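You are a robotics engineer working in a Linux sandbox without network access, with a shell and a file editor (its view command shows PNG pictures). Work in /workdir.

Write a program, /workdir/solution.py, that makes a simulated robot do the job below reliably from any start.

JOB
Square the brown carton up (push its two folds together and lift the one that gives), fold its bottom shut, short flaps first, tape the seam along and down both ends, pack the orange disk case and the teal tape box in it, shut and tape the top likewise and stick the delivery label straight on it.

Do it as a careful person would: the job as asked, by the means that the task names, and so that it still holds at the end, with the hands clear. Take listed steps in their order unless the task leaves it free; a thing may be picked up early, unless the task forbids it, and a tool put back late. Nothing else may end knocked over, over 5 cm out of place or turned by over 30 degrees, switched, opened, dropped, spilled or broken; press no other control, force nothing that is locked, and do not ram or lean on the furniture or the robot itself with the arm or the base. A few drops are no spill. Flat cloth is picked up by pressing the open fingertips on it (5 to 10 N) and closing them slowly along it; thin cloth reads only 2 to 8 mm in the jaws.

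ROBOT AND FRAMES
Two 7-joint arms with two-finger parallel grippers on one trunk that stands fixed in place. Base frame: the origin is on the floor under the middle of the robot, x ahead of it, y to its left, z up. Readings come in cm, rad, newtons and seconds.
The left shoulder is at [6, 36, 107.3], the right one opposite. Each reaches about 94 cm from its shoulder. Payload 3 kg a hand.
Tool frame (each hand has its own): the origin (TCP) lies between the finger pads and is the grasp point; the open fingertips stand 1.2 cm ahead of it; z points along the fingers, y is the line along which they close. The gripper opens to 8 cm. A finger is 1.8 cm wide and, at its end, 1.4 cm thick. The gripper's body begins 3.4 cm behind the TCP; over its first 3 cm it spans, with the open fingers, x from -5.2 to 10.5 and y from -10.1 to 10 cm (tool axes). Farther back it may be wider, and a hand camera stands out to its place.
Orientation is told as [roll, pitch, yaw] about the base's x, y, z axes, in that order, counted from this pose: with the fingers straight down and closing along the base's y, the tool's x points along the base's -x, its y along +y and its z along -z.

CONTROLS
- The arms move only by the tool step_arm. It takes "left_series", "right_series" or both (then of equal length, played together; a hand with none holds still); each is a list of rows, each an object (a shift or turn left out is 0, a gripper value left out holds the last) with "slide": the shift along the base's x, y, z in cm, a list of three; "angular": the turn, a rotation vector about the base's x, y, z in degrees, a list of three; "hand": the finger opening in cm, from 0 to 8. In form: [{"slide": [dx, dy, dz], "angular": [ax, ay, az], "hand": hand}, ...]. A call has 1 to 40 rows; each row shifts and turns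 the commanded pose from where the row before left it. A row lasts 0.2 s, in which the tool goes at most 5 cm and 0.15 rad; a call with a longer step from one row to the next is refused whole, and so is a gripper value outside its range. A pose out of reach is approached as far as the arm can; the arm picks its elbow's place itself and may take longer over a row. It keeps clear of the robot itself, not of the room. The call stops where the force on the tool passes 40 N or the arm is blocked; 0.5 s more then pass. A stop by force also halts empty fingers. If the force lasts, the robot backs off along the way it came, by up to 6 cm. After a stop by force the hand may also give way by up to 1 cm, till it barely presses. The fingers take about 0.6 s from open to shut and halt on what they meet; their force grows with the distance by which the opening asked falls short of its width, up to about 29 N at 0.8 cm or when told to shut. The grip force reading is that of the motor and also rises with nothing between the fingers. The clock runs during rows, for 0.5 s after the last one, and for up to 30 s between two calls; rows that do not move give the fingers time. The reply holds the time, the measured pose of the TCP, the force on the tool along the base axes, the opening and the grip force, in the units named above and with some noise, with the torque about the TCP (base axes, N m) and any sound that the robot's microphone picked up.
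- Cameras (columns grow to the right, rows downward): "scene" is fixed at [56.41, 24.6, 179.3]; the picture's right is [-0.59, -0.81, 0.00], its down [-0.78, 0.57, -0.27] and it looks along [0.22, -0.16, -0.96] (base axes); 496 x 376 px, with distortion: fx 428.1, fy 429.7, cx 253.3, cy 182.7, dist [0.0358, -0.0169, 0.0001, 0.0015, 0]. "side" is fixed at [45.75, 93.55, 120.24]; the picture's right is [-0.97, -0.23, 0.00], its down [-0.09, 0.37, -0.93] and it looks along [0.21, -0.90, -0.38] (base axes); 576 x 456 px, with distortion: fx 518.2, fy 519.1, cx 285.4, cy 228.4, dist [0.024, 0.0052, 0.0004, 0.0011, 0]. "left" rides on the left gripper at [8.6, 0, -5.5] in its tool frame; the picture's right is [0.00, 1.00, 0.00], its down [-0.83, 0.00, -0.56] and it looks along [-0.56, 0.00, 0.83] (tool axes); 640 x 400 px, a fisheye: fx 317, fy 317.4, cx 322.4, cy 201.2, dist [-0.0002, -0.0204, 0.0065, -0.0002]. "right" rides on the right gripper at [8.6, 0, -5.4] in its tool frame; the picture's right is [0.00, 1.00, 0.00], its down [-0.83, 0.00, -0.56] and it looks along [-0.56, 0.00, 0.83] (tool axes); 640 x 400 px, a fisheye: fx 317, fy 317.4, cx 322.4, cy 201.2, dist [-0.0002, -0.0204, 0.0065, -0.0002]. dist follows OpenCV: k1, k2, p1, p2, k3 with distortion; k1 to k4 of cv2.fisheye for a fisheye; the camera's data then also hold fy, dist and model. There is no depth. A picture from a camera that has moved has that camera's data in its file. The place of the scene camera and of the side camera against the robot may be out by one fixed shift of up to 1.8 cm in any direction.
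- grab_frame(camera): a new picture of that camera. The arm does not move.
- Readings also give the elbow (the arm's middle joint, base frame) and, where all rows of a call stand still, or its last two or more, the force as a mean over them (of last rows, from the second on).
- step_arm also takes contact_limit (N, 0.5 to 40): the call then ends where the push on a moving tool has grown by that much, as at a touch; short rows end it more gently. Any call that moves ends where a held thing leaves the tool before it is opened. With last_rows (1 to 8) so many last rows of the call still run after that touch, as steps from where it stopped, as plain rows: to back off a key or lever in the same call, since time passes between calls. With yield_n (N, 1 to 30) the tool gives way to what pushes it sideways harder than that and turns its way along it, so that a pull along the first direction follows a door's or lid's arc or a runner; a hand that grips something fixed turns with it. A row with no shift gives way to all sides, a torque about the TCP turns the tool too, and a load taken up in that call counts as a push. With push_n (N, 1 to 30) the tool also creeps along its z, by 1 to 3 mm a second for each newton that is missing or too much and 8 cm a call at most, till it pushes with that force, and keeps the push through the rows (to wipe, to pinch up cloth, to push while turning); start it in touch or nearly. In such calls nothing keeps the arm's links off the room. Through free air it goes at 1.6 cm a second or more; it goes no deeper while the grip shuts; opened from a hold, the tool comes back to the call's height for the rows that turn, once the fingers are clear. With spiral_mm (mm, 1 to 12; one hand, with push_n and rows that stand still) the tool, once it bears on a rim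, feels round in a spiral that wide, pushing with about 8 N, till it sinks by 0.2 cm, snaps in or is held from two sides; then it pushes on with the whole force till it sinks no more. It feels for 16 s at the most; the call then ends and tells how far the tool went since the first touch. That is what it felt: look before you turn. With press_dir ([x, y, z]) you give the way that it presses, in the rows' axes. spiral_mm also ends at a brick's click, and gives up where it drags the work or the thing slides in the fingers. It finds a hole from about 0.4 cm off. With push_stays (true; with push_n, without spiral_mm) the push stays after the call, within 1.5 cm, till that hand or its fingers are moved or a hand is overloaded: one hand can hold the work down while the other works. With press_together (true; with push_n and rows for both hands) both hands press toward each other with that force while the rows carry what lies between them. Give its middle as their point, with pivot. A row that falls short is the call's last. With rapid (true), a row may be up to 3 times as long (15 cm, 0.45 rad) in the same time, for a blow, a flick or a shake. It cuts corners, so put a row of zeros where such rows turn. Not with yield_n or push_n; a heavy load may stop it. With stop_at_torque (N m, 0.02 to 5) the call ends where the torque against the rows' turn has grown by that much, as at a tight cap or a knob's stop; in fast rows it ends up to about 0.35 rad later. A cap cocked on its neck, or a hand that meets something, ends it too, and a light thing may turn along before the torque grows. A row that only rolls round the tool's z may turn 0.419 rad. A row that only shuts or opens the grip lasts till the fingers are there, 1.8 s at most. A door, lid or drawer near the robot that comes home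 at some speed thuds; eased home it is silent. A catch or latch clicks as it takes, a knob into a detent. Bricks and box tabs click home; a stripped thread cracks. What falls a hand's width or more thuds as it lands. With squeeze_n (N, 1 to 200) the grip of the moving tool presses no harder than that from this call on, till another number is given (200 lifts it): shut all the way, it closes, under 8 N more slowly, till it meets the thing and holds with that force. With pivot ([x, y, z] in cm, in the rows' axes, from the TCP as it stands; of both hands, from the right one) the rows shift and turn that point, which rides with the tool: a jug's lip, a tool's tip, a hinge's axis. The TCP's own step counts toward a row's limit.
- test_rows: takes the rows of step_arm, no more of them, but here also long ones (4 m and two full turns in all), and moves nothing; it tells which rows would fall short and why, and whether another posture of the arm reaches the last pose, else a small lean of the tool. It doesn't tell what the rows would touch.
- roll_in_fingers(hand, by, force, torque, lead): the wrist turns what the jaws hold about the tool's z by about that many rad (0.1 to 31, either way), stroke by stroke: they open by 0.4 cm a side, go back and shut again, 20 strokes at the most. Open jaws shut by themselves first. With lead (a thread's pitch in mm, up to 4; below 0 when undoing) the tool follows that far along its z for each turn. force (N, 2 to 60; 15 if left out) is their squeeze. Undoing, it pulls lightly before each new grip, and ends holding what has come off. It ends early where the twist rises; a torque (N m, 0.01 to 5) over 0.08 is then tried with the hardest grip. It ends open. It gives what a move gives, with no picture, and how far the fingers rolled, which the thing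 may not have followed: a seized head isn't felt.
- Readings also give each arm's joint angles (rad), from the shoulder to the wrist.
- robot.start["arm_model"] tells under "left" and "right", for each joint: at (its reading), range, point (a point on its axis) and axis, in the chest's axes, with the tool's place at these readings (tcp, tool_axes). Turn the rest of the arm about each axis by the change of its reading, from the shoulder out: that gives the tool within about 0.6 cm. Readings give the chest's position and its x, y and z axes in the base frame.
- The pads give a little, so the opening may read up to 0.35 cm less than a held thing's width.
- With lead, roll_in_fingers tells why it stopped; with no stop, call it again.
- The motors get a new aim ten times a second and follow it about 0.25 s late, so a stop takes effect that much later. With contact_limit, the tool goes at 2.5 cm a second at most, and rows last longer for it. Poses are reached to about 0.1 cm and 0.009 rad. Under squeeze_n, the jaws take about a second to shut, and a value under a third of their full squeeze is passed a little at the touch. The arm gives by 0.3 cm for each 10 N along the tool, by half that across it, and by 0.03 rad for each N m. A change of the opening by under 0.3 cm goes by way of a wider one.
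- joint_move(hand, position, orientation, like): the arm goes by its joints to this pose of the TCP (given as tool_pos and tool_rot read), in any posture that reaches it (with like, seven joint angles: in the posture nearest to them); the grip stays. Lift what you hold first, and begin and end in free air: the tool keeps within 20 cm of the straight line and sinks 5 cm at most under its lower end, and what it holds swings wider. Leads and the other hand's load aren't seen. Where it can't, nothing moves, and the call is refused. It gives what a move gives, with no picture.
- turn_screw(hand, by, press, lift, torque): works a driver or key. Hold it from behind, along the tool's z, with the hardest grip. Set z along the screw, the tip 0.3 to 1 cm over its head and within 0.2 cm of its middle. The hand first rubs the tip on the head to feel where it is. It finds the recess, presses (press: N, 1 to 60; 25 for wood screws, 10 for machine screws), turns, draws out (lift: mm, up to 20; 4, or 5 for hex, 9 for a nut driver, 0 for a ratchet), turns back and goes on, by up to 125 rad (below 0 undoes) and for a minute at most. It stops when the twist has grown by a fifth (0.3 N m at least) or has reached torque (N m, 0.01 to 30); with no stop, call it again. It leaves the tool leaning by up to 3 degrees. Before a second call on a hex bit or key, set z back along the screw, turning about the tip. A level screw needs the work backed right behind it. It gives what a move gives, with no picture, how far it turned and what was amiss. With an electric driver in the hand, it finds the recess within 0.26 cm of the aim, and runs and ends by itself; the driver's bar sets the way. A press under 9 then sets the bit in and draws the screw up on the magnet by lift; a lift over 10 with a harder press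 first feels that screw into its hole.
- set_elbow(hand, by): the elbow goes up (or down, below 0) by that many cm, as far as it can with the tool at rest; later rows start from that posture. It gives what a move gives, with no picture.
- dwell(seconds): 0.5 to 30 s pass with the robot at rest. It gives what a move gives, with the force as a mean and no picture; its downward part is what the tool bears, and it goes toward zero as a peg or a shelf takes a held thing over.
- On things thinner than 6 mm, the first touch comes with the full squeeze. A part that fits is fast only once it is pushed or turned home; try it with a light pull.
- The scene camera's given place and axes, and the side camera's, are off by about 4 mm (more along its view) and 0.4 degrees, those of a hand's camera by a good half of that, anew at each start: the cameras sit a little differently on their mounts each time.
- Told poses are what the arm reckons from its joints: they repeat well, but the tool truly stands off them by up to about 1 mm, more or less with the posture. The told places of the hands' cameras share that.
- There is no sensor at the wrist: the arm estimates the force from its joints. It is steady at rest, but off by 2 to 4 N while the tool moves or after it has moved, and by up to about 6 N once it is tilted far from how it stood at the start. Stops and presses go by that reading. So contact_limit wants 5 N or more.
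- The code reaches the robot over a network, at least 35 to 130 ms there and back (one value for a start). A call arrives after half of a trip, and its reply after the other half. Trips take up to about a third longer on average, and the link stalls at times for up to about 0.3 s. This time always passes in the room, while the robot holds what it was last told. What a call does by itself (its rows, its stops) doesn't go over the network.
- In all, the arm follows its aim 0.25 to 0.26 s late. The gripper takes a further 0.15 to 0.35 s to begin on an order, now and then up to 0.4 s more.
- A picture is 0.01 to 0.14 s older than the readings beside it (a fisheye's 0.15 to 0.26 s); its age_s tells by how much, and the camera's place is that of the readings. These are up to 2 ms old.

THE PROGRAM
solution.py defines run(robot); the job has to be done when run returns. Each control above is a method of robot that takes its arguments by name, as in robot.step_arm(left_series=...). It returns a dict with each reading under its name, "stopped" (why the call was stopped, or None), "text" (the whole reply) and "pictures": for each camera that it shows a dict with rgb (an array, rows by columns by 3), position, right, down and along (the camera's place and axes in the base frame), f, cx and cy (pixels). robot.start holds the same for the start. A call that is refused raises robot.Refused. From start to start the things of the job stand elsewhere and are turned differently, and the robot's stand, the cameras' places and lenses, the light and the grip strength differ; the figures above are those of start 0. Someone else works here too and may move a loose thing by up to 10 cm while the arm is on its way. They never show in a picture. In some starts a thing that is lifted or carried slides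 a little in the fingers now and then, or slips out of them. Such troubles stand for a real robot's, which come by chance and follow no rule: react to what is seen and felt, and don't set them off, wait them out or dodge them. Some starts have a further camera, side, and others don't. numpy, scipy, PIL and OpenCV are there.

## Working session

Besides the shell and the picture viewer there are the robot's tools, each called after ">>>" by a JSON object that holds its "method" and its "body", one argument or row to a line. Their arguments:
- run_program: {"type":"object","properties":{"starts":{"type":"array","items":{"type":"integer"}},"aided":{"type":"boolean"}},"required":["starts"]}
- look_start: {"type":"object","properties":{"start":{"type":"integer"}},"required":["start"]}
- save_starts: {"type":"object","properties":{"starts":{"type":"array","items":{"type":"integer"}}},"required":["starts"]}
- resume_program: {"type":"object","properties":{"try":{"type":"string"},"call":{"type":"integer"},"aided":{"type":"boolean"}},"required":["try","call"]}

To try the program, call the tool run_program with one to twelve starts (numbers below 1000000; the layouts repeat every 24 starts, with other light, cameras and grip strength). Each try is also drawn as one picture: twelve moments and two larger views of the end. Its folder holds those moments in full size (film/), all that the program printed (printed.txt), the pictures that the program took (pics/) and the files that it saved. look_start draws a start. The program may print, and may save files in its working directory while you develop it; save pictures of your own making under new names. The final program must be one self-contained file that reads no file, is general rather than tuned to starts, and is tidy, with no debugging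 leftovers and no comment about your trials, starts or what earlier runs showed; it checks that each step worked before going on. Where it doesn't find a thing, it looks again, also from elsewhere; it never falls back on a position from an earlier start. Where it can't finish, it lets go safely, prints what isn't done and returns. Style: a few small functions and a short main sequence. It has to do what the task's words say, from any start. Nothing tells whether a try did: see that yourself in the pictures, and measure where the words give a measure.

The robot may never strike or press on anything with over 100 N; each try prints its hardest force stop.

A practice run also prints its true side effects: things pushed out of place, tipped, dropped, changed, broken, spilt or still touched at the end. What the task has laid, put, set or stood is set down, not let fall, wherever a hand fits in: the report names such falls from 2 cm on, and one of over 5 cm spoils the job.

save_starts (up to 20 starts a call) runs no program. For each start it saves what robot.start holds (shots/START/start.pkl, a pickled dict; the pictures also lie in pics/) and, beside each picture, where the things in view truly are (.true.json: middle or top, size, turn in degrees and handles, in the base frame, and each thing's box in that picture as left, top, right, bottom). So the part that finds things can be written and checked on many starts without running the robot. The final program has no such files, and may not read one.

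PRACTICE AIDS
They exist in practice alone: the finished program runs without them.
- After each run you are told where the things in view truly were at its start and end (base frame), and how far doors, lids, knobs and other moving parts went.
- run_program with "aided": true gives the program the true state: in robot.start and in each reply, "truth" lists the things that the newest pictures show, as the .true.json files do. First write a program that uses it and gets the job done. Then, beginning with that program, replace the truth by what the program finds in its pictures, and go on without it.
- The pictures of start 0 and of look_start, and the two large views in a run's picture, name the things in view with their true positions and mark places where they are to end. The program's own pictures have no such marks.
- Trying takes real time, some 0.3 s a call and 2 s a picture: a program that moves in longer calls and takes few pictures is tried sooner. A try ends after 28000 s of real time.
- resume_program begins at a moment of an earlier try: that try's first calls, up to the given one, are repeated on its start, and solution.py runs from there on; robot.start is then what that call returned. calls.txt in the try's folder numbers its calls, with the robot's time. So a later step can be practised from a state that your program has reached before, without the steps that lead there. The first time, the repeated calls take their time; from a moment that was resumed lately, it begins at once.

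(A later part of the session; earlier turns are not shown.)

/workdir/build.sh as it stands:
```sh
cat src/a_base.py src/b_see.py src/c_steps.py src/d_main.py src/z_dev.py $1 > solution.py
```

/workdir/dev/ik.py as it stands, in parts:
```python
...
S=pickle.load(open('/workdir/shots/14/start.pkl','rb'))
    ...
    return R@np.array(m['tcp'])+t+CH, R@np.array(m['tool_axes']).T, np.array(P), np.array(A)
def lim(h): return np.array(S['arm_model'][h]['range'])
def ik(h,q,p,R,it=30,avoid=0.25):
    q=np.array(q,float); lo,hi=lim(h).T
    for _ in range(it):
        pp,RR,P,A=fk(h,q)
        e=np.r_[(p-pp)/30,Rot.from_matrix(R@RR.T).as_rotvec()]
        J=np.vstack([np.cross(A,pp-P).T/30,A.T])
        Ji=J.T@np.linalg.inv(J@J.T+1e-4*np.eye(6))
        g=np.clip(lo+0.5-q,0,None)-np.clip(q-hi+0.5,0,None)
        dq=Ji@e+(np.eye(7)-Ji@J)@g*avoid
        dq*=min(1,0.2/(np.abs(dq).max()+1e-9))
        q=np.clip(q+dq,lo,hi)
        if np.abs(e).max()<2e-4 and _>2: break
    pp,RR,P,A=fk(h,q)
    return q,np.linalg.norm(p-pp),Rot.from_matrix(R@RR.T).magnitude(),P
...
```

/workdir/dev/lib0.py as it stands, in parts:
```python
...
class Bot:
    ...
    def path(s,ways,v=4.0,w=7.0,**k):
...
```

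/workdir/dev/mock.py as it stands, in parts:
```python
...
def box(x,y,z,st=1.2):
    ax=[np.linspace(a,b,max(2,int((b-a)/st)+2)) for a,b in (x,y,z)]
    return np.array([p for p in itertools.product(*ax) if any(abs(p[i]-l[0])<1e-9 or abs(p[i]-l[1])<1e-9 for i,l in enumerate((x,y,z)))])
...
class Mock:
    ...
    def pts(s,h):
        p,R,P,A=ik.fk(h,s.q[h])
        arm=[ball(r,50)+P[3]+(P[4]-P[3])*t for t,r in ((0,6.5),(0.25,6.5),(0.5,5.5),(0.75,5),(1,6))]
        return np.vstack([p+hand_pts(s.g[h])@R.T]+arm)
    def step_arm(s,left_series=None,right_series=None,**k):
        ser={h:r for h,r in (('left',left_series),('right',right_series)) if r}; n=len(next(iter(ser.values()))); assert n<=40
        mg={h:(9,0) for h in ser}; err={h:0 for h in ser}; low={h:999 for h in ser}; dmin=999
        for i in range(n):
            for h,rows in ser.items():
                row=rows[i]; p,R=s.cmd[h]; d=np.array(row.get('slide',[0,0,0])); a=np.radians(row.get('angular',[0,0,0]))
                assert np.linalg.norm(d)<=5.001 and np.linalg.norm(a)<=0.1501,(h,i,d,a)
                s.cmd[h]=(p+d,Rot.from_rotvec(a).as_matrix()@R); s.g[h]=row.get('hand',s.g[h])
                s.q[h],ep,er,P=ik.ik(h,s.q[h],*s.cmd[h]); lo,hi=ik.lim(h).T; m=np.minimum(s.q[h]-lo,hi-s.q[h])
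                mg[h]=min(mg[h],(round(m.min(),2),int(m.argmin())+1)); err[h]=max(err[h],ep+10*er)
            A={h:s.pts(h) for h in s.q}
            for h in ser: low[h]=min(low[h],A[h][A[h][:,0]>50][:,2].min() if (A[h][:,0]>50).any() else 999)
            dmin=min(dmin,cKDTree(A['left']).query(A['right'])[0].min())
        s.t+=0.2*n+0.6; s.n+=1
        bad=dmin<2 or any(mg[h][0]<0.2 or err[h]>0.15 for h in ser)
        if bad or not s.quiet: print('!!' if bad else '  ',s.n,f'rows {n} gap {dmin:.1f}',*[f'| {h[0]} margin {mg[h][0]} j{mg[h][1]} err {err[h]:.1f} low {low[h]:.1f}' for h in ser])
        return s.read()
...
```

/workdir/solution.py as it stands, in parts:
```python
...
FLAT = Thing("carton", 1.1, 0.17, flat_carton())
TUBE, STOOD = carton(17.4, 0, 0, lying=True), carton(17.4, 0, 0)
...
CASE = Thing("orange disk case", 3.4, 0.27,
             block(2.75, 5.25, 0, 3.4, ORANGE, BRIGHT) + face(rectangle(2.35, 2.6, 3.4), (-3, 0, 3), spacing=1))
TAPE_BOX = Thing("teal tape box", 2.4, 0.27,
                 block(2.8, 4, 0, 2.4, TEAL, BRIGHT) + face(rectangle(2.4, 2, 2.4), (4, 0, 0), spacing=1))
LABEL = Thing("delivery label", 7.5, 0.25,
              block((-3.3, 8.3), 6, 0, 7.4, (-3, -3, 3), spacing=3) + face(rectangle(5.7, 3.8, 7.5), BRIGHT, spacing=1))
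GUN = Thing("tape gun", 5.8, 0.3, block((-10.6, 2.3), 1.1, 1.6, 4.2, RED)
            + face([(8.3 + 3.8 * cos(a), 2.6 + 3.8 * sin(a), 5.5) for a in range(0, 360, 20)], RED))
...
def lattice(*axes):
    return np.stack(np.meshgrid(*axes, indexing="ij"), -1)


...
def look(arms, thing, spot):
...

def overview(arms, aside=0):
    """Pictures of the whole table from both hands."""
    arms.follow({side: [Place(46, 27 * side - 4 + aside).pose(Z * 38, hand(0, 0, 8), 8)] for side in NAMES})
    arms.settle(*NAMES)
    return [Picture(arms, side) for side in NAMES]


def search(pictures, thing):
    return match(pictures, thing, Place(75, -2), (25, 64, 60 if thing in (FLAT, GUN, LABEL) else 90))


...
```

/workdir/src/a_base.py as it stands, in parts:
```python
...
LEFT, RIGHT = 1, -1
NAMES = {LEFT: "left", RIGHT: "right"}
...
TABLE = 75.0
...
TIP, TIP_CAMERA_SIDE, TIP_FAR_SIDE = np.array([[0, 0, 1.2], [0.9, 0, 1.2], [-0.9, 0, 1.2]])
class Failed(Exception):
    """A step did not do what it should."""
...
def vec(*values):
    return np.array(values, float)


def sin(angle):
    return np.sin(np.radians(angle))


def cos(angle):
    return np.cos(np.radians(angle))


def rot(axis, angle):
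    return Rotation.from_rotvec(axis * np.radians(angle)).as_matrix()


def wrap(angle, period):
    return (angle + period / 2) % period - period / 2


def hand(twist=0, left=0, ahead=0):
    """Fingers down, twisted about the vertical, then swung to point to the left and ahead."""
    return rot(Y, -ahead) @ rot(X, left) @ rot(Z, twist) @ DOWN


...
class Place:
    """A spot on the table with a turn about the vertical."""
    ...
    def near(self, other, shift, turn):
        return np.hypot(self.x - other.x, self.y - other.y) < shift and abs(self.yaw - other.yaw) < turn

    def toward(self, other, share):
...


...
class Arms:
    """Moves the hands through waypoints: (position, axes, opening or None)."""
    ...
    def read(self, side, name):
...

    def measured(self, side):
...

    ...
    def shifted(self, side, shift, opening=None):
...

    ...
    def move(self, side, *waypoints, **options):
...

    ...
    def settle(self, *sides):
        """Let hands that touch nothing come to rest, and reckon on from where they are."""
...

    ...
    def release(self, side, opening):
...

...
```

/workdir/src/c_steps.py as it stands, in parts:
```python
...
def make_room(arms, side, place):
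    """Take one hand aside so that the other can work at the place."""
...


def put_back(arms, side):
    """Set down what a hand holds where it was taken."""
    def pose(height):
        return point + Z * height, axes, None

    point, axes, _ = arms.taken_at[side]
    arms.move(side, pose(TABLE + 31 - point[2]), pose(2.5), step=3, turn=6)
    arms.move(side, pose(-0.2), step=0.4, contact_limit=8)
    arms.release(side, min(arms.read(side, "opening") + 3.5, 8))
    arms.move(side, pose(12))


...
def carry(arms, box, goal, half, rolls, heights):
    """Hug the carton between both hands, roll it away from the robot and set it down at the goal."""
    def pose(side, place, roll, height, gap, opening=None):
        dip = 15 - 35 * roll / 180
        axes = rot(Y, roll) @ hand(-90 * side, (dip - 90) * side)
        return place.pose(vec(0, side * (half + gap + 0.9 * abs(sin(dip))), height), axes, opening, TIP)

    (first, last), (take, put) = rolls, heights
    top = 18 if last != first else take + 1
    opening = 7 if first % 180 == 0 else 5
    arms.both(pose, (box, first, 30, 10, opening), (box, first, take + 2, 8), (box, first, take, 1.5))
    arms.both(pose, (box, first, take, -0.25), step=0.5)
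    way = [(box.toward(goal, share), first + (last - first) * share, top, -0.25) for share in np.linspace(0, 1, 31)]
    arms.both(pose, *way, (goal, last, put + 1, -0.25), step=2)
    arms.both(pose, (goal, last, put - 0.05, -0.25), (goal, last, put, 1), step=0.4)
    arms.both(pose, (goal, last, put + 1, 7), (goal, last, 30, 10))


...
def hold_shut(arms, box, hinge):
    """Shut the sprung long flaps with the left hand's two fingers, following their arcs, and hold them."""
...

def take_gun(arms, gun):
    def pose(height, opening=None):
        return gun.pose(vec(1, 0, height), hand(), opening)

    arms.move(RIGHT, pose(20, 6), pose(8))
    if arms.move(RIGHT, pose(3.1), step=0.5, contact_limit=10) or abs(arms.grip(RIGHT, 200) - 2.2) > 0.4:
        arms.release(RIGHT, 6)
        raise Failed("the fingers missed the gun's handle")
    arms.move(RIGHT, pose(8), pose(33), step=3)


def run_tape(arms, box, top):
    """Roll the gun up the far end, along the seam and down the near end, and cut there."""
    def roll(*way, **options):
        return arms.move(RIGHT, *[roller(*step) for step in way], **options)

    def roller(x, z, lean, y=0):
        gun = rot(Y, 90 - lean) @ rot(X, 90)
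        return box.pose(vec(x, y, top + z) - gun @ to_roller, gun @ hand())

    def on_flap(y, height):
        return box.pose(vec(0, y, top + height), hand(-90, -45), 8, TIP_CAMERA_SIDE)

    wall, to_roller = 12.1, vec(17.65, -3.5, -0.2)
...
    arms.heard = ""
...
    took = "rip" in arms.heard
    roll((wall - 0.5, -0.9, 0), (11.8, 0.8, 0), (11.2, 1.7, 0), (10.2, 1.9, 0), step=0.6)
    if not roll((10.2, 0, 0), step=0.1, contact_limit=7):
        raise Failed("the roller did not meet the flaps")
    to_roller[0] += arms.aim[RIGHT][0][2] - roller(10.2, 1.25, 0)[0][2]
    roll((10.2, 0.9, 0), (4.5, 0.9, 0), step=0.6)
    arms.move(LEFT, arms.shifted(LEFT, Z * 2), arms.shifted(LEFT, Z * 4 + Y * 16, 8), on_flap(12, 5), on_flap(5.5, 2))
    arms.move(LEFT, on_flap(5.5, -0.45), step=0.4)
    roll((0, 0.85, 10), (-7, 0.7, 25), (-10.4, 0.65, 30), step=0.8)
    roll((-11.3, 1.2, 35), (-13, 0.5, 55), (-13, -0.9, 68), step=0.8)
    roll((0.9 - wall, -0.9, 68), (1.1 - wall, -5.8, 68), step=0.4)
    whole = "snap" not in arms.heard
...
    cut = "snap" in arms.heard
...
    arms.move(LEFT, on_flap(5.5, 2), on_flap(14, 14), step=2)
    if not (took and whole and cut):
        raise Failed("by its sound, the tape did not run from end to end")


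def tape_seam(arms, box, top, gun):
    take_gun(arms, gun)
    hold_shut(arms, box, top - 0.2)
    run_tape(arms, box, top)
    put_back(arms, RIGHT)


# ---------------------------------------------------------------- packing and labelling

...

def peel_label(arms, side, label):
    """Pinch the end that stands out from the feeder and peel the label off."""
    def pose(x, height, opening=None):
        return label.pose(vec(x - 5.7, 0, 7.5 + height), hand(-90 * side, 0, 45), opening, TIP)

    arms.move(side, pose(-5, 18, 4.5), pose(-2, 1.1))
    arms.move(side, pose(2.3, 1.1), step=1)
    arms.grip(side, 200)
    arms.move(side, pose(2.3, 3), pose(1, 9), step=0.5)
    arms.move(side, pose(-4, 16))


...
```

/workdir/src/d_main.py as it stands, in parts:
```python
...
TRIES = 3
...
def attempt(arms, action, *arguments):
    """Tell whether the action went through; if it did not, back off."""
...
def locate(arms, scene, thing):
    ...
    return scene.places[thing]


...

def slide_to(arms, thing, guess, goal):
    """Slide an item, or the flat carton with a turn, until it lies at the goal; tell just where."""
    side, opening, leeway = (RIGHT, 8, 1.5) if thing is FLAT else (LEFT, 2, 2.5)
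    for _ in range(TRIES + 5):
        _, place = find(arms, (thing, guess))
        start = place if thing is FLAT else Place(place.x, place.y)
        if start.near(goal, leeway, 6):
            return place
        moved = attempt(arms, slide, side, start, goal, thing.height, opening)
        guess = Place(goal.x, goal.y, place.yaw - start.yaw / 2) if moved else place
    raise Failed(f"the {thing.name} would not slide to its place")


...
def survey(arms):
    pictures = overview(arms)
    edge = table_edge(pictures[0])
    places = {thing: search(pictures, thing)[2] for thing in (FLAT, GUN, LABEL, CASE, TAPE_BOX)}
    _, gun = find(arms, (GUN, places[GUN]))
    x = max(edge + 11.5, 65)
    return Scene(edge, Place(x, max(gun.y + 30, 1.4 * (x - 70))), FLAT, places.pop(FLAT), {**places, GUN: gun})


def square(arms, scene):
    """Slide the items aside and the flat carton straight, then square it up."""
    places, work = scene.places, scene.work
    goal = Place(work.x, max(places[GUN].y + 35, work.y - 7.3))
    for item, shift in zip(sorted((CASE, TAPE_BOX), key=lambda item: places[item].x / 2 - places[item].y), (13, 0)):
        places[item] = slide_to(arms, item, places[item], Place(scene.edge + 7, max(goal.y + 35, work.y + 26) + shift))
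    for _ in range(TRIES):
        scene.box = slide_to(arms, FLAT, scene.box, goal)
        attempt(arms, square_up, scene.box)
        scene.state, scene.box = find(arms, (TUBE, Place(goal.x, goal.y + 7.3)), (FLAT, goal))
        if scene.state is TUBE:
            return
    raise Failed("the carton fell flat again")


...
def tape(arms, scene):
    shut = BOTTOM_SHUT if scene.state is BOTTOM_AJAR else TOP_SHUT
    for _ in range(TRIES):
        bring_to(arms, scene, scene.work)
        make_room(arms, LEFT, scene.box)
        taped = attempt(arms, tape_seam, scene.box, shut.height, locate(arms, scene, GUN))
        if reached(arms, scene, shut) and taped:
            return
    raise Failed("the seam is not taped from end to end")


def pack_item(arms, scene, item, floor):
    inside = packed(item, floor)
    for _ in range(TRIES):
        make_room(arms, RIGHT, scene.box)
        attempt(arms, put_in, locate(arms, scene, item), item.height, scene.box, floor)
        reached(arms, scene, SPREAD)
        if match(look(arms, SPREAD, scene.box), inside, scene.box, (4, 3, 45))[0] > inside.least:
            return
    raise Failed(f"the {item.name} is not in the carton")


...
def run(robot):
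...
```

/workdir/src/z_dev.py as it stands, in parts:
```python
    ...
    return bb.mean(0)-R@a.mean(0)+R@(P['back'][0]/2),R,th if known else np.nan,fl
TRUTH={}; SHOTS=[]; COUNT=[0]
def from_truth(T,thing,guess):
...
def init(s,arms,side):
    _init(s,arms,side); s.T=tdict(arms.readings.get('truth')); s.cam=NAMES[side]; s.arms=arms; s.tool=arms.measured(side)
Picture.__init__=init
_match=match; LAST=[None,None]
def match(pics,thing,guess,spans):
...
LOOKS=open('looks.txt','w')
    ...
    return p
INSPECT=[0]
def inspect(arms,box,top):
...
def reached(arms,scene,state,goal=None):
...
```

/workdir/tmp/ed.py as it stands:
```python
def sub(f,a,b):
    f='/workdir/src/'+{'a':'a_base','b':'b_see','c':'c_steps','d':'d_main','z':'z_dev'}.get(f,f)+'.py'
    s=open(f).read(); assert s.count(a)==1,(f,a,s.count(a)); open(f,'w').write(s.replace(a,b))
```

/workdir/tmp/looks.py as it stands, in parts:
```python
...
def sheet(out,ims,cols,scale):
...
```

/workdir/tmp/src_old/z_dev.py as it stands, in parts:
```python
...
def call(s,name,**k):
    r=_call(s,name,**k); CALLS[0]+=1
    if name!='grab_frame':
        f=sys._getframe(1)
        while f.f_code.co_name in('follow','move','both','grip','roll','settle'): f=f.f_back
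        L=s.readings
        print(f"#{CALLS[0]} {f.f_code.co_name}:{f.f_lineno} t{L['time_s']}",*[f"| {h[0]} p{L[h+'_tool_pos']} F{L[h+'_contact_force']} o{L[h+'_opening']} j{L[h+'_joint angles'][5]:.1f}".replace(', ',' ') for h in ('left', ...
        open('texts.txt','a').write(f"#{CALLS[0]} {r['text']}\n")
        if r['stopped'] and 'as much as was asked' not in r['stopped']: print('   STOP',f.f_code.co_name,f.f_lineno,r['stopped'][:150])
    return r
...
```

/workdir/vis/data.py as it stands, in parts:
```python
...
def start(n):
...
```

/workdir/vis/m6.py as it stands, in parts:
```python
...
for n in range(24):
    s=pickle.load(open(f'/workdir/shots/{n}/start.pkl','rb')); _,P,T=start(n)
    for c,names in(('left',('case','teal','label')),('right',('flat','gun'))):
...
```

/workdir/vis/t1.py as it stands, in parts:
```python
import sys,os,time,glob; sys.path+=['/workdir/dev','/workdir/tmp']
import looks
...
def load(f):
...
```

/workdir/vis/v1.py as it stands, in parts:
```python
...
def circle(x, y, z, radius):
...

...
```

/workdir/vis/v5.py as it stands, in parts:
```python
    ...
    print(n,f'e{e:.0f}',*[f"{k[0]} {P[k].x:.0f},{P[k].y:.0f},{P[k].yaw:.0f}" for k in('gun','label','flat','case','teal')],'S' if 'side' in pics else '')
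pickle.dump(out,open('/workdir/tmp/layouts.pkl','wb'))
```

View /workdir/tmp/o.png

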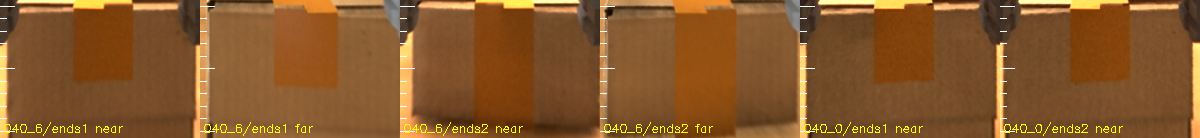

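```bash
cd /workdir && python3 - <<'E'
import sys,re; sys.path.append('/workdir/tmp')
from ed import sub
s=open('src/c_steps.py').read()
def repl(name,new):
    global s
    m=re.search(rf'^def {name}\(.*?(?=^\n\n(?:def |# ---)|\Z)',s,re.S|re.M); s=s[:m.start()]+new.lstrip('\n')+s[m.end():]
repl('put_back','''
def take(arms, side, thing, place, offset, axes, width, force):
    """Grip a thing at `offset` in its frame, after a last look from just above it."""
    def pose(height, opening=None):
        return place.pose(offset + Z * height, axes, opening)

    arms.move(side, pose(16, 8), pose(5))
    arms.settle(side)
    score, _, seen = match([Picture(arms, side)], thing, place, (12, 12, 0))
    if score < thing.least / 2 or not seen.near(place, 1.5, 10):
        raise Failed(f"the {thing.name} has moved")
    arms.move(side, pose(0), step=0.5, contact_limit=10)
    if abs(arms.grip(side, force) - width) > 0.5:
        arms.release(side, 8)
        raise Failed(f"the fingers missed the {thing.name}")


def set_down(arms, side, point, axes, opening):
    """Lower what a hand holds till it touches, at about this pose of the hand, and let go."""
    arms.move(side, (point + 2.5 * Z, axes, None), step=2)
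    arms.move(side, (point - 0.2 * Z, axes, None), step=0.4, contact_limit=8)
    arms.release(side, opening)
    arms.move(side, arms.shifted(side, Z * 3), arms.shifted(side, Z * 14), step=2)


def put_back(arms, side):
    """Set down what a hand holds where it was taken."""
    point, axes, _ = arms.taken_at[side]
    arms.move(side, (vec(min(point[0], 68), point[1], TABLE + 28), axes, None), (point + 12 * Z, axes, None), step=3, turn=6)
    set_down(arms, side, point, axes, min(arms.read(side, "opening") + 3.5, 8))
''')
repl('slide','''
def park(arms, item, place, goal):
    """Move an item aside, with the fingers leaning away from the shoulder."""
    place = Place(place.x, place.y, wrap(place.yaw - 50, 180) + 50)
    bearing = np.degrees(np.arctan2(place.y - 36, place.x - 6))
    offset, axes = Z * (item.height - 0.1), hand(-90, 12 * sin(bearing - place.yaw))
    make_room(arms, RIGHT, place)
    take(arms, LEFT, item, place, offset, axes, 5.5, 25)
    arms.move(LEFT, place.pose(offset + 4.4 * Z, axes), goal.pose(offset + 4.4 * Z, axes), step=2.5)
    set_down(arms, LEFT, *goal.pose(offset, axes)[:2], 8)


def slide(arms, start, goal):
    """Press the fingertips on the flat carton and take it along, in small circles so that it turns easily."""
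    def pose(place, height):
        return place.pose(vec(0, -3, height), hand(0, 0, np.interp(start.x, [62, 74], [6, 14])), 8, TIP_CAMERA_SIDE)

    def on_the_way(share):
        place, angle = start.toward(goal, share), 360 * circles * share
        return Place(place.x + 1.5 * (cos(angle) - 1), place.y + 1.5 * sin(angle), place.yaw)

    circles = 1 + abs(goal.yaw - start.yaw) // 12
    make_room(arms, LEFT, goal)
    arms.move(RIGHT, pose(start, 14), pose(start, FLAT.height + 1.2))
    if not arms.move(RIGHT, pose(start, FLAT.height - 0.6), step=0.3, contact_limit=6):
        raise Failed("the fingertips met nothing")
    low = arms.aim[RIGHT][0][2] - pose(start, 0)[0][2] - 0.5
    way = [pose(on_the_way(share), low) for share in np.linspace(0, 1, int(12 * circles) + 1)]
    arms.move(RIGHT, way[0], *way, way[-1], way[-1], step=1.2)
    arms.move(RIGHT, pose(goal, 20))
''')
repl('take_gun','')
s=s.replace('\n\n\n\ndef run_tape','\n\ndef run_tape').replace('\n\n\ndef run_tape','\n\ndef run_tape') if False else s
repl('tape_seam','''
def tape_seam(arms, box, top, gun):
    take(arms, RIGHT, GUN, gun, vec(1, 0, 3.1), hand(), 2.2, 200)
    arms.move(RIGHT, arms.shifted(RIGHT, Z * 10), Place(box.x, box.y - 30).pose(Z * 30, hand()), step=3)
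    hold_shut(arms, box, top - 0.2)
    run_tape(arms, box, top)
    put_back(arms, RIGHT)
''')
repl('put_in','''
def put_in(arms, item, place, box, floor):
    """Set an item down in the middle of the carton, on what is `floor` high there."""
    axes, grasp = hand(-90, 22), item.height - 0.1
    take(arms, LEFT, item, place, Z * grasp, axes, 5.5, 25)
    arms.move(LEFT, place.pose(Z * 21, axes), box.pose(vec(0, 1, 21), axes), box.pose(vec(0, 1, 17), axes))
    arms.move(LEFT, box.pose(vec(0, 1, floor + grasp + 0.1), axes), step=0.5, contact_limit=7)
    arms.release(LEFT, 7)
    arms.move(LEFT, box.pose(vec(0, 1, 14), axes), step=1.5)
    arms.move(LEFT, box.pose(vec(0, 1, 21), axes), box.pose(vec(-4, 10, 25), axes))
''')
s=re.sub(r'taping\n\n+def',r'taping\n\ndef',s)
open('src/c_steps.py','w').write(s)
sub('c','(box, first, take + 2, 8), (box, first, take, 1.5))','(box, first, take + 7, 3), (box, first, take, 1.5))')
sub('c','(goal, last, put + 1, 7), (goal, last, 30, 10))','(goal, last, put + 7, 4), (goal, last, 30, 10))')
sub('c','''    wall, to_roller = 12.1, vec(17.65, -3.5, -0.2)
    roll((wall + 2, 2, 0, -15), (wall + 2, -2, 0), (wall + 1, -5.8, 0), step=3, turn=6)
    arms.heard = ""
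    roll((wall - 1.5, -5.8, 0), (wall - 2.4, -0.9, 0), step=0.5)
    took = "rip" in arms.heard
''','''    wall, to_roller = 12.1, vec(17.65, -3.5, -0.2)
    roll((wall + 1.5, 2, 0, -15), (wall + 1.5, -2, 0), (wall + 1, -TAIL, 0), step=3, turn=6)
    roll((wall - 1.5, -TAIL, 0), (wall - 2.4, -0.9, 0), step=0.5)
    arms.heard = ""
''')
sub('c','''    roll((0.9 - wall, -0.9, 68), (1.1 - wall, -5.8, 68), step=0.4)
    whole = "snap" not in arms.heard
    roll((0.6 - wall, -5.8, 40), step=0.4, turn=3)
    cut = "snap" in arms.heard
    roll((-wall - 3, -5.8, 40), (-wall - 4, 8, 30), (-wall, 12, 10, -22), step=2.5)
    arms.move(LEFT, on_flap(5.5, 2), on_flap(14, 14), step=2)
    if not (took and whole and cut):
        raise Failed("by its sound, the tape did not run from end to end")
''','''    roll((0.8 - wall, -0.9, 68), step=0.4)
    torn = "snap" in arms.heard
    roll((1 - wall, -TAIL, 68), step=0.4)
    arms.heard = ""
    for lean in (42, 36, 30, 24):
        roll((0.6 - wall, -TAIL, lean), step=0.4, turn=3)
        if "snap" in arms.heard:
            break
    roll((-wall - 3, -TAIL, lean), (-wall - 4, 8, 30), (-wall, 12, 10, -22), step=2.5)
    arms.move(LEFT, on_flap(5.5, 2), on_flap(14, 14), step=2)
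    if torn:
        raise Failed("the tape tore on the way")
''')
sub('c','''taping

def run_tape''','''taping

TAIL = 4.1


def run_tape''')
sub('b','''def overview(arms''','''def tape_runs_down(arms, box, top, side):
    """Whether tape shows down the near end (to the left hand) or the far end (to the right hand)."""
    def pose(height):
        if side == LEFT:
            return box.pose(vec(-15, 0, top + height), hand(), 8)
        return box.pose(vec(12, -4, top + height), hand(150, 0, 20), 8)

    make_room(arms, -side, box)
    arms.move(side, pose(14), pose(5))
    arms.settle(side)
    picture = Picture(arms, side)
    arms.move(side, pose(14))
    wall = lattice(-10.85 * side, np.arange(-6, 6.1, 0.5), top - np.arange(1, 3.3, 0.2))[0]
    colours = picture.colours((wall @ rot(Z, box.yaw).T + box.point(0 * Z) - picture.position) @ picture.axes.T)
    hue = colours[..., 0] - colours[..., 2]
    return min(abs(np.median(hue[9:16], 0) - np.median(hue[[0, 1, 2, -3, -2, -1]], 0))) > 0.1


def overview(arms''')
# make_room is needed by the seeing part
s=open('src/c_steps.py').read()
m=re.search(r'^def make_room\(.*?(?=^def )',s,re.S|re.M); open('src/c_steps.py','w').write(s.replace(m.group(0),''))
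open('src/a_base.py','a').write('\n\n'+m.group(0).rstrip()+'\n')
s=open('src/d_main.py').read()
repl('slide_to','''
def lay_out(arms, scene, thing, goal):
    """Bring an item or the flat carton to the goal."""
    for _ in range(TRIES + 3):
        place = locate(arms, scene, thing)
        if Place(place.x, place.y, goal.yaw + wrap(place.yaw - goal.yaw, 180)).near(goal, 1.5, 5):
            return place
        if attempt(arms, slide, place, goal) if thing is FLAT else attempt(arms, park, thing, place, goal):
            scene.places[thing] = goal
    raise Failed(f"the {thing.name} would not go to its place")
''')
repl('square','''
def square(arms, scene):
    """Put the items aside and the flat carton straight, then square it up."""
    places, work = scene.places, scene.work
    goal = Place(work.x, max(places[GUN].y + 35, work.y - 7.3))
    for item, aside in zip(sorted((CASE, TAPE_BOX), key=lambda item: -places[item].y), (48, 38)):
        lay_out(arms, scene, item, Place(scene.edge + 8, goal.y + aside, 90))
    for _ in range(TRIES):
        attempt(arms, square_up, lay_out(arms, scene, FLAT, goal))
        scene.state, scene.box = find(arms, (TUBE, Place(goal.x, goal.y + 7.3)), (FLAT, goal))
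        if scene.state is TUBE:
            return
    raise Failed("the carton fell flat again")
''')
open('src/d_main.py','w').write(s)
sub('d','''    _, gun = find(arms, (GUN, places[GUN]))
''','''    _, places[GUN] = find(arms, (GUN, places[GUN]))
''')
sub('d','''Place(x, max(gun.y + 30, 1.4 * (x - 70))), FLAT, places.pop(FLAT), {**places, GUN: gun})''','''Place(x, max(places[GUN].y + 30, 1.4 * (x - 70))), FLAT, places[FLAT], places)''')
sub('d','''        if reached(arms, scene, shut) and taped:
''','''        if reached(arms, scene, shut) and taped and all(tape_runs_down(arms, scene.box, shut.height, side) for side in NAMES):
''')
sub('d','put_in, locate(arms, scene, item), item.height, scene.box','put_in, item, locate(arms, scene, item), scene.box')
s=open('src/z_dev.py').read(); s=s[:s.index('INSPECT=[0]')]
s+='''_trd=tape_runs_down; ENDS=[0]
def tape_runs_down(arms,box,top,side):
    r=_trd(arms,box,top,side); p=PICS[-1]; ENDS[0]+=1; print('   tail',side,r,file=LOOKS,flush=True)
    pickle.dump(([{**p.data,'position':p.position,'told':p.data['position'],'cam':p.cam,'tool':p.tool,'rgb':cv2.imencode('.png',p.data['rgb'])[1]}],dict(found=vars(box),top=top)),open(f"ends{ENDS[0]}.pkl",'wb'))
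    return r
'''
s=s.replace("s.tool=arms.measured(side)\n","s.tool=arms.measured(side); PICS[:]=[s]\n").replace("TRUTH={}; SHOTS=[];","PICS=[];")
open('src/z_dev.py','w').write(s)
E
cat > tmp/dry.py <<'E'
# offline reach / clearance test: python3 tmp/dry.py layout...
import sys,warnings,os,pickle,io,contextlib; sys.path.insert(0,'/workdir/dev'); warnings.simplefilter('ignore'); os.chdir('/workdir/tmp')
import mock
from scipy.spatial import cKDTree
exec(compile(''.join(open(f'/workdir/src/{f}.py').read() for f in('a_base','b_see','c_steps','d_main')),'solution.py','exec'))
LAY=pickle.load(open('layouts.pkl','rb'))
def go(n):
    global find,match,search,table_edge,Picture,tape_runs_down
    edge,L=LAY[n]; m=mock.Mock(quiet=True); _st=m.step_arm; W={FLAT:Place(*L['flat']),GUN:Place(*L['gun']),LABEL:Place(*L['label']),CASE:Place(*L['case']),TAPE_BOX:Place(*L['teal'])}
    print('== layout',n,round(edge),{k:np.round(v).astype(int).tolist() for k,v in L.items()},flush=True)
    def cloud(p,*b): return np.array([p.point(q) for q in mock.box(*b,st=1)])
    OB={'feeder':cKDTree(np.vstack([cloud(W[LABEL],(-3.3,8.3),(-6,6),(0,7.4)),cloud(W[LABEL],(-5.7,0),(-3.8,3.8),(7.4,7.5))])),
        'gun':cKDTree(np.vstack([cloud(W[GUN],(-10.6,2.3),(-1.1,1.1),(1.6,4.2)),cloud(W[GUN],(4.5,12),(-1.2,6.4),(0,5.8)),cloud(W[GUN],(12,20),(-5,0),(0,5.8))]))}
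    said=set()
    def st(**k):
        f=sys._getframe(1); names=[]
        while f.f_code.co_name in('call','follow','move','both','grip','roll','release'): f=f.f_back
        g=f
        while g: names.append(g.f_code.co_name); g=g.f_back
        o=io.StringIO(); near={}
        n=len(k.get('left_series') or k.get('right_series'))
        with contextlib.redirect_stdout(o):
            for i in range(0,n,3):
                r=_st(**{a:b[i:i+3] for a,b in k.items() if 'series' in a})
                for h in('left','right'):
                    if h+'_series' not in k: continue
                    P=m.pts(h)
                    for name,t in OB.items():
                        if name=='gun' and h=='right' and 'tape_seam' in names or name=='feeder' and 'peel_label' in names: continue
                        near[h[0]+' '+name]=min(near.get(h[0]+' '+name,99),t.query(P)[0].min())
        lines=o.getvalue().strip().split('\n'); msg=max(lines,key=lambda l:sum(float(x.split()[0]) for x in l.split('err ')[1:])) if lines[0] else ''
        msg+=''.join(f' NEAR {a} {b:.1f}' for a,b in near.items() if b<2)
        key=(names[0],f.f_lineno,names[1])
        if msg and key not in said: said.add(key); print(' ',names[1],names[0],f.f_lineno,msg.replace('!! ','').replace('margin','m'),flush=True)
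        if 'contact_limit' in k and names[0] in('slide','run_tape'): r['stopped']='as much as was asked'
        return r
    m.step_arm=st
    class Picture:
        def __init__(s,*a): pass
    def fnd(arms,*gs):
        thing,place=gs[0]; look(arms,thing,place); return thing,place
    find=fnd; match=lambda p,t,g,s:(1,t,g); search=lambda p,t:(1,t,W[t]); table_edge=lambda p:edge
    def trd(*a):
        try: TRD(*a)
        except AttributeError: pass
        return True
    tape_runs_down=trd
    def grip(s,side,force):
        s.taken_at[side]=s.aim[side]; w=5.5 if force==25 else 2.2; s.move(side,s.shifted(side,0,w)); return w
    Arms.grip=grip
    run(m)
TRD=tape_runs_down
for n in sys.argv[1:]: go(int(n))
E
sh build.sh; time python3 tmp/dry.py 7
```

```text
== layout 7 57 {'flat': [73, -10, -11], 'case': [80, 36, 29], 'teal': [68, 19, -76], 'label': [92, 28, 9], 'gun': [82, -34, 0]}
  tape_seam run_tape 656 610 rows 2 gap 9.0 | r m 0.19 j2 err 0.6 low 93.3
  tape_seam run_tape 657 614 rows 3 gap 3.0 | r m 0.0 j2 err 18.4 low 82.5
tape_seam: a hand fell short of its pose
  attempt back_off 478 618 rows 1 gap 7.0 | r m 0.0 j2 err 35.9 low 79.2
  back_off put_back 470 627 rows 3 gap 17.2 | r m 0.0 j2 err 50.6 low 82.2
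  look take_pictures 382 634 rows 3 gap 18.2 | l m 0.81 j2 err 0.0 low 102.3 | r m 0.38 j4 err 7.5 low 113.9
Stopped: a hand fell short of its pose. Not done: tape the top, stick the label on.
real	0m16.745s
user	0m16.660s
sys	0m0.108s
```

```bash
cd /workdir && python3 - <<'E'
import sys,re; sys.path.append('dev')
import ik,numpy as np
print(ik.lim('left').T); print(ik.lim('right').T)
for run,ns in (('039_start14',(111,118,119,125,127,231,238,239,245,247)),('040_start6',(259,260,268)),('040_start7',(128,130))):
    t=open(f'runs/{run}/texts.txt').read()
    for n in ns:
        b=t[t.index(f'#{n} '):]; g=lambda k:re.search(k+r': (.*)',b).group(1)
        print(run,n,g('right_tool_pos'),g('right_joint angles'),g('right_elbow'))
E
```

```text
[[-2.86234 -1.72788 -2.86234  0.10472 -2.86234 -0.57596 -3.64774]
 [ 2.86234  1.72788  2.86234  3.03687  2.86234  3.12414  2.07694]]
[[-2.86234 -1.72788 -2.86234  0.10472 -2.86234 -0.57596 -3.64774]
 [ 2.86234  1.72788  2.86234  3.03687  2.86234  3.12414  2.07694]]
039_start14 111 [71.87, -40.4, 108.01] [0.705, 0.531, -0.972, 1.56, 0.443, 1.297, -0.367] [25.6, -28.31, 132.2]
039_start14 118 [81.66, -7.77, 105.42] [0.269, 0.953, -0.283, 1.11, 1.822, 1.587, 1.112] [35.88, -30.09, 119.11]
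039_start14 119 [78.42, -7.96, 109.08] [0.33, 0.771, -0.323, 1.333, 1.81, 1.593, 1.042] [32.99, -29.6, 124.5]
039_start14 125 [49.06, -7.76, 110.54] [0.438, -0.086, -0.232, 2.471, 1.709, 1.412, 0.197] [11.59, -35.48, 139.5]
039_start14 127 [40.84, -7.72, 100.22] [0.503, -0.017, -0.264, 2.704, 1.785, 1.463, -0.545] [13.49, -34.31, 139.0]
039_start14 231 [72.19, -40.24, 107.87] [0.435, 0.421, -0.607, 1.553, 0.244, 1.258, -0.248] [25.3, -32.22, 133.4]
039_start14 238 [82.31, -7.0, 98.08] [0.126, 1.11, -0.016, 0.976, 1.637, 1.492, 1.047] [37.72, -32.1, 114.02]
039_start14 239 [79.12, -7.12, 101.81] [0.145, 0.897, -0.038, 1.251, 1.658, 1.499, 0.958] [35.6, -31.99, 120.59]
039_start14 245 [49.65, -7.78, 103.08] [0.14, 0.115, 0.047, 2.436, 1.703, 1.475, 0.028] [17.62, -34.01, 137.81]
039_start14 247 [41.47, -7.91, 92.64] [0.15, 0.255, 0.065, 2.609, 1.747, 1.503, -0.717] [21.7, -33.11, 135.81]
040_start6 259 [81.24, -8.25, 96.77] [0.176, 1.052, -0.126, 1.112, 1.737, 1.529, 0.977] [37.19, -31.5, 115.9]
040_start6 260 [78.06, -8.26, 101.68] [0.211, 0.843, -0.15, 1.356, 1.737, 1.538, 0.906] [34.59, -31.08, 122.2]
040_start6 268 [38.36, -7.65, 89.01] [0.325, 0.33, -0.077, 2.663, 1.829, 1.555, -1.021] [23.3, -30.91, 134.49]
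040_start7 128 [83.17, -34.35, 107.94] [0.22, 0.96, -0.534, 0.639, 0.431, 1.611, -0.091] [36.19, -33.61, 119.6]
040_start7 130 [83.8, -29.83, 108.89] [-0.044, 0.979, 0.033, 0.555, 0.401, 1.607, 0.412] [36.8, -37.11, 118.08]
```

```bash
cd /workdir && python3 - <<'E'
s=open('dev/ik.py').read()
s=s.replace("def lim(h): return np.array(S['arm_model'][h]['range'])","def lim(h):\n    r=np.array(S['arm_model'][h]['range']); r[3,0]=0.55; return r")
s=s.replace("        dq=Ji@e+","        g[3]=0; g[2]-=0.5*np.clip(q[2],-1,1)\n        dq=Ji@e+")
open('dev/ik.py','w').write(s)
E
(python3 tmp/dry.py 0 1 2 3 4 5 6 7 8 9 10 11 > tmp/d1.txt 2>&1 & python3 tmp/dry.py 12 13 14 15 16 17 18 19 20 21 22 23 > tmp/d2.txt 2>&1; wait); cat tmp/d1.txt tmp/d2.txt | sed -E 's/ [0-9]+ rows [0-9]//; s/low [0-9.]+//g' | cut -c1-170
```

```text
== layout 0 52 {'flat': [69, 4, -35], 'case': [58, 30, -85], 'teal': [73, 38, 31], 'label': [90, 28, -13], 'gun': [75, -28, 8]}
== layout 1 52 {'flat': [70, -1, 0], 'case': [58, 32, 23], 'teal': [70, 31, 49], 'label': [90, 28, 0], 'gun': [71, -30, 2]}
  attempt square_up 562  NEAR r gun 1.9
  attempt carry 530  NEAR r gun 1.9
== layout 2 52 {'flat': [72, -19, -19], 'case': [68, 14, -80], 'teal': [80, 11, -23], 'label': [92, 10, -30], 'gun': [67, -51, 14]}
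  park take 448  NEAR l feeder 0.5
  park take 453  NEAR l feeder 0.1
  park take 454  NEAR l feeder 0.1
== layout 3 52 {'flat': [70, -25, 21], 'case': [63, 6, 69], 'teal': [78, 5, 6], 'label': [87, 7, 3], 'gun': [78, -53, 5]}
  park take 448  NEAR l feeder 0.2
  park take 453  NEAR l feeder 0.1
  park take 454  NEAR l feeder 0.2
  attempt park 492  NEAR l feeder 0.7
== layout 4 62 {'flat': [74, -19, 28], 'case': [62, 7, 76], 'teal': [65, 17, -12], 'label': [87, 8, 13], 'gun': [65, -48, 1]}
  attempt square_up 563  NEAR l feeder 1.0
  attempt square_up 564  NEAR l feeder 1.0
  attempt square_up 565  NEAR l feeder 1.7
  tape_seam run_tape 656 gap 6.5 | r m 0.0 j4 err 37.2  NEAR r feeder 0.5
tape_seam: a hand fell short of its pose
  attempt back_off 478 gap 4.6 | r m 0.0 j4 err 32.1  NEAR r feeder 0.8
  back_off put_back 470 gap 19.5 | r m 0.0 j2 err 61.9 
  look take_pictures 382 gap 31.8 | l m 1.08 j4 err 0.0  | r m 0.0 j2 err 80.2 
Stopped: a hand fell short of its pose. Not done: tape the bottom, pack the case and the tape box, fold the top shut, tape the top, stick the label on.
  run back_off 478 gap 32.3 | r m 0.0 j2 err 79.6 
== layout 5 52 {'flat': [70, -14, 30], 'case': [60, 12, -75], 'teal': [81, 11, 7], 'label': [90, 18, 11], 'gun': [75, -39, 11]}
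  park take 448  NEAR l feeder 0.4
  park take 453  NEAR l feeder 0.1
  park take 454  NEAR l feeder 0.2
  attempt park 492  NEAR l feeder 1.8
== layout 6 52 {'flat': [64, -33, 0], 'case': [64, -2, 28], 'teal': [78, 4, 62], 'label': [90, -5, 20], 'gun': [72, -60, 6]}
  attempt fold_short_flaps 587  NEAR r feeder 0.9
  look take_pictures 382 gap 1.5 | l m 0.9 j4 err 0.0 
  attempt carry 530  NEAR r gun 1.2
  attempt stick_label 725 gap 50.8 | r m 0.19 j6 err 0.0 
  attempt stick_label 726 gap 51.1 | r m 0.07 j6 err 0.0 
  attempt stick_label 727 gap 50.7 | r m 0.15 j6 err 0.0 
== layout 7 57 {'flat': [73, -10, -11], 'case': [80, 36, 29], 'teal': [68, 19, -76], 'label': [92, 28, 9], 'gun': [82, -34, 0]}
  tape_seam run_tape 656 gap 9.6 | r m 0.0 j4 err 2.3 
  tape_seam run_tape 657 gap 10.0 | r m 0.11 j4 err 0.0 
== layout 8 52 {'flat': [75, -24, 9], 'case': [61, 19, -74], 'teal': [74, 11, 3], 'label': [90, 8, 2], 'gun': [67, -50, -6]}
  park take 453  NEAR l feeder 0.2
  park take 454  NEAR l feeder 0.2
  attempt square_up 562  NEAR r gun 1.8
== layout 9 52 {'flat': [73, -13, 28], 'case': [70, 31, -46], 'teal': [62, 11, 82], 'label': [85, 28, -17], 'gun': [71, -41, 14]}
  park take 453  NEAR l feeder 0.3
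  park take 454  NEAR l feeder 0.5
  attempt peel_label 708 gap 52.0 | l m 0.19 j6 err 0.0 
== layout 10 52 {'flat': [64, -19, -1], 'case': [76, 10, -53], 'teal': [64, 20, 64], 'label': [90, 6, -14], 'gun': [68, -50, 14]}
  park take 453  NEAR l feeder 0.2
  park take 454  NEAR l feeder 0.5
  look take_pictures 382 gap 0.8 | l m 0.76 j4 err 0.0 
== layout 11 60 {'flat': [68, -24, 9], 'case': [63, 20, 4], 'teal': [61, 3, -39], 'label': [82, 13, 26], 'gun': [73, -52, 2]}
  attempt square_up 562  NEAR l feeder 0.2
  attempt square_up 563  NEAR l feeder 0.2
  attempt square_up 564  NEAR l feeder 0.2
  attempt square_up 565  NEAR l feeder 0.1
  tape_seam run_tape 656 gap 6.2 | r m 0.0 j4 err 30.8 
tape_seam: a hand fell short of its pose
  attempt back_off 478 gap 6.6 | r m 0.0 j4 err 31.4 
  back_off put_back 470 gap 48.5 | r m 0.0 j4 err 75.1 
  look take_pictures 382 gap 42.5 | l m 1.13 j4 err 0.0  | r m 0.0 j6 err 96.9 
Stopped: a hand fell short of its pose. Not done: tape the bottom, pack the case and the tape box, fold the top shut, tape the top, stick the label on.
  run back_off 478 gap 6.0 | r m 0.0 j3 err 73.9 
== layout 12 52 {'flat': [66, -10, 10], 'case': [64, 24, 86], 'teal': [77, 22, 5], 'label': [88, 20, -16], 'gun': [75, -44, 14]}
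  park take 448  NEAR l feeder 0.3
  park take 453  NEAR l feeder 0.1
  park take 454  NEAR l feeder 0.1
== layout 13 52 {'case': [63, 34, 46], 'teal': [76, 24, -28], 'label': [87, 30, -6], 'gun': [74, -33, 4], 'flat': [71, 0, -22]}
  park take 453  NEAR l feeder 0.1
  park take 454  NEAR l feeder 0.4
== layout 14 55 {'flat': [69, -11, -10], 'case': [57, 18, -9], 'teal': [70, 27, -61], 'label': [90, 18, 0], 'gun': [71, -41, 3]}
  attempt square_up 562  NEAR r gun 1.9
== layout 15 52 {'flat': [70, -11, 0], 'case': [77, 14, 4], 'teal': [74, 24, 84], 'label': [90, 18, 0], 'gun': [71, -40, 3]}
  park take 448  NEAR l feeder 1.8
  park take 453  NEAR l feeder 0.1
  park take 454  NEAR l feeder 0.1
  attempt square_up 562  NEAR r gun 1.9
== layout 16 52 {'flat': [67, 2, 24], 'case': [64, 30, 73], 'teal': [78, 30, -90], 'label': [90, 26, -12], 'gun': [66, -32, 3]}
  attempt square_up 562  NEAR r gun 1.7
  attempt square_up 563  NEAR r gun 1.9
  attempt carry 530  NEAR r gun 1.7
== layout 17 51 {'flat': [71, -13, 16], 'case': [61, 20, 65], 'teal': [73, 21, 82], 'label': [87, 15, -33], 'gun': [72, -42, 8]}
== layout 18 57 {'flat': [67, -16, 10], 'case': [74, 9, -64], 'teal': [68, 23, 14], 'label': [91, 8, 14], 'gun': [83, -43, 3]}
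  tape_seam run_tape 656 gap 11.4 | r m 0.0 j4 err 3.6 
tape_seam: a hand fell short of its pose
  attempt back_off 478 gap 9.6 | r m 0.0 j4 err 2.6 
tape_seam: a hand fell short of its pose
tape_seam: a hand fell short of its pose
Stopped: the seam is not taped from end to end. Not done: tape the bottom, pack the case and the tape box, fold the top shut, tape the top, stick the label on.
== layout 19 52 {'flat': [68, 1, -16], 'case': [59, 29, 31], 'teal': [71, 28, -14], 'label': [86, 37, -28], 'gun': [74, -30, -4]}
  attempt square_up 562  NEAR r gun 1.1
  attempt square_up 563  NEAR r gun 1.3
  attempt peel_label 708 gap 55.3 | l m 0.08 j7 err 0.0 
  attempt peel_label 709 gap 53.7 | l m 0.11 j7 err 0.0 
== layout 20 51 {'flat': [72, -14, 1], 'case': [61, 18, 78], 'teal': [79, 16, 64], 'label': [91, 9, 21], 'gun': [66, -41, 7]}
  attempt square_up 562  NEAR r gun 1.7
  attempt square_up 563  NEAR r gun 1.9
  attempt carry 530  NEAR r gun 1.6
== layout 21 52 {'flat': [66, -22, -8], 'case': [66, 4, -53], 'teal': [60, 17, 28], 'label': [90, 14, -29], 'gun': [73, -50, 2]}
== layout 22 52 {'flat': [73, -17, -7], 'case': [78, 15, 88], 'teal': [60, 10, 11], 'label': [91, 12, -25], 'gun': [68, -44, 2]}
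  attempt square_up 562  NEAR r gun 1.8
  attempt square_up 563  NEAR r gun 2.0
== layout 23 61 {'flat': [75, -19, 11], 'case': [74, 6, 65], 'teal': [61, 16, -84], 'label': [89, 8, -10], 'gun': [66, -50, 0]}
  attempt square_up 563  NEAR l feeder 1.9
  attempt square_up 564  NEAR l feeder 1.9
  tape_seam run_tape 656 gap 7.5 | r m 0.0 j4 err 34.5  NEAR r feeder 2.0
tape_seam: a hand fell short of its pose
  attempt back_off 478 gap 5.6 | r m 0.0 j4 err 33.2  NEAR r feeder 1.7
  back_off put_back 470 gap 13.2 | r m 0.0 j4 err 72.7 
  look take_pictures 382 gap 42.2 | l m 1.16 j4 err 0.0  | r m 0.0 j2 err 90.4 
Stopped: a hand fell short of its pose. Not done: tape the bottom, pack the case and the tape box, fold the top shut, tape the top, stick the label on.
  run back_off 478 gap 25.7 | r m 0.0 j2 err 46.6 
```

```bash
cd /workdir && ls shots | tr '\n' ' '; python3 - <<'E'
import pickle,cv2,numpy as np,sys; sys.path.append('tmp'); import looks
ims=[]
for n in (4,11,23,7,18,0):
    S=pickle.load(open(f'shots/{n}/start.pkl','rb')); p=S['pictures']['scene']; im=p['rgb'][...,::-1].copy()
    A=np.array([p['right'],p['down'],p['along']])
    for x,c in ((52,(0,255,0)),(57,(255,0,0)),(62,(0,0,255))):
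        P=(np.array([[x,y,75] for y in range(-40,60,4)])-p['position'])@A.T
        for u,v in P[:,:2]/P[:,2:]*p['f']+[p['cx'],p['cy']]: cv2.circle(im,(int(u),int(v)),1,c,-1)
    cv2.putText(im,str(n),(5,20),0,.7,(0,255,255),2); ims.append(im)
looks.sheet('tmp/o.png',ims,3,0.8)
E
```

```text
0 1 10 11 12 13 14 15 16 17 18 19 2 20 21 22 23 3 4 5 6 7 8 9 
```

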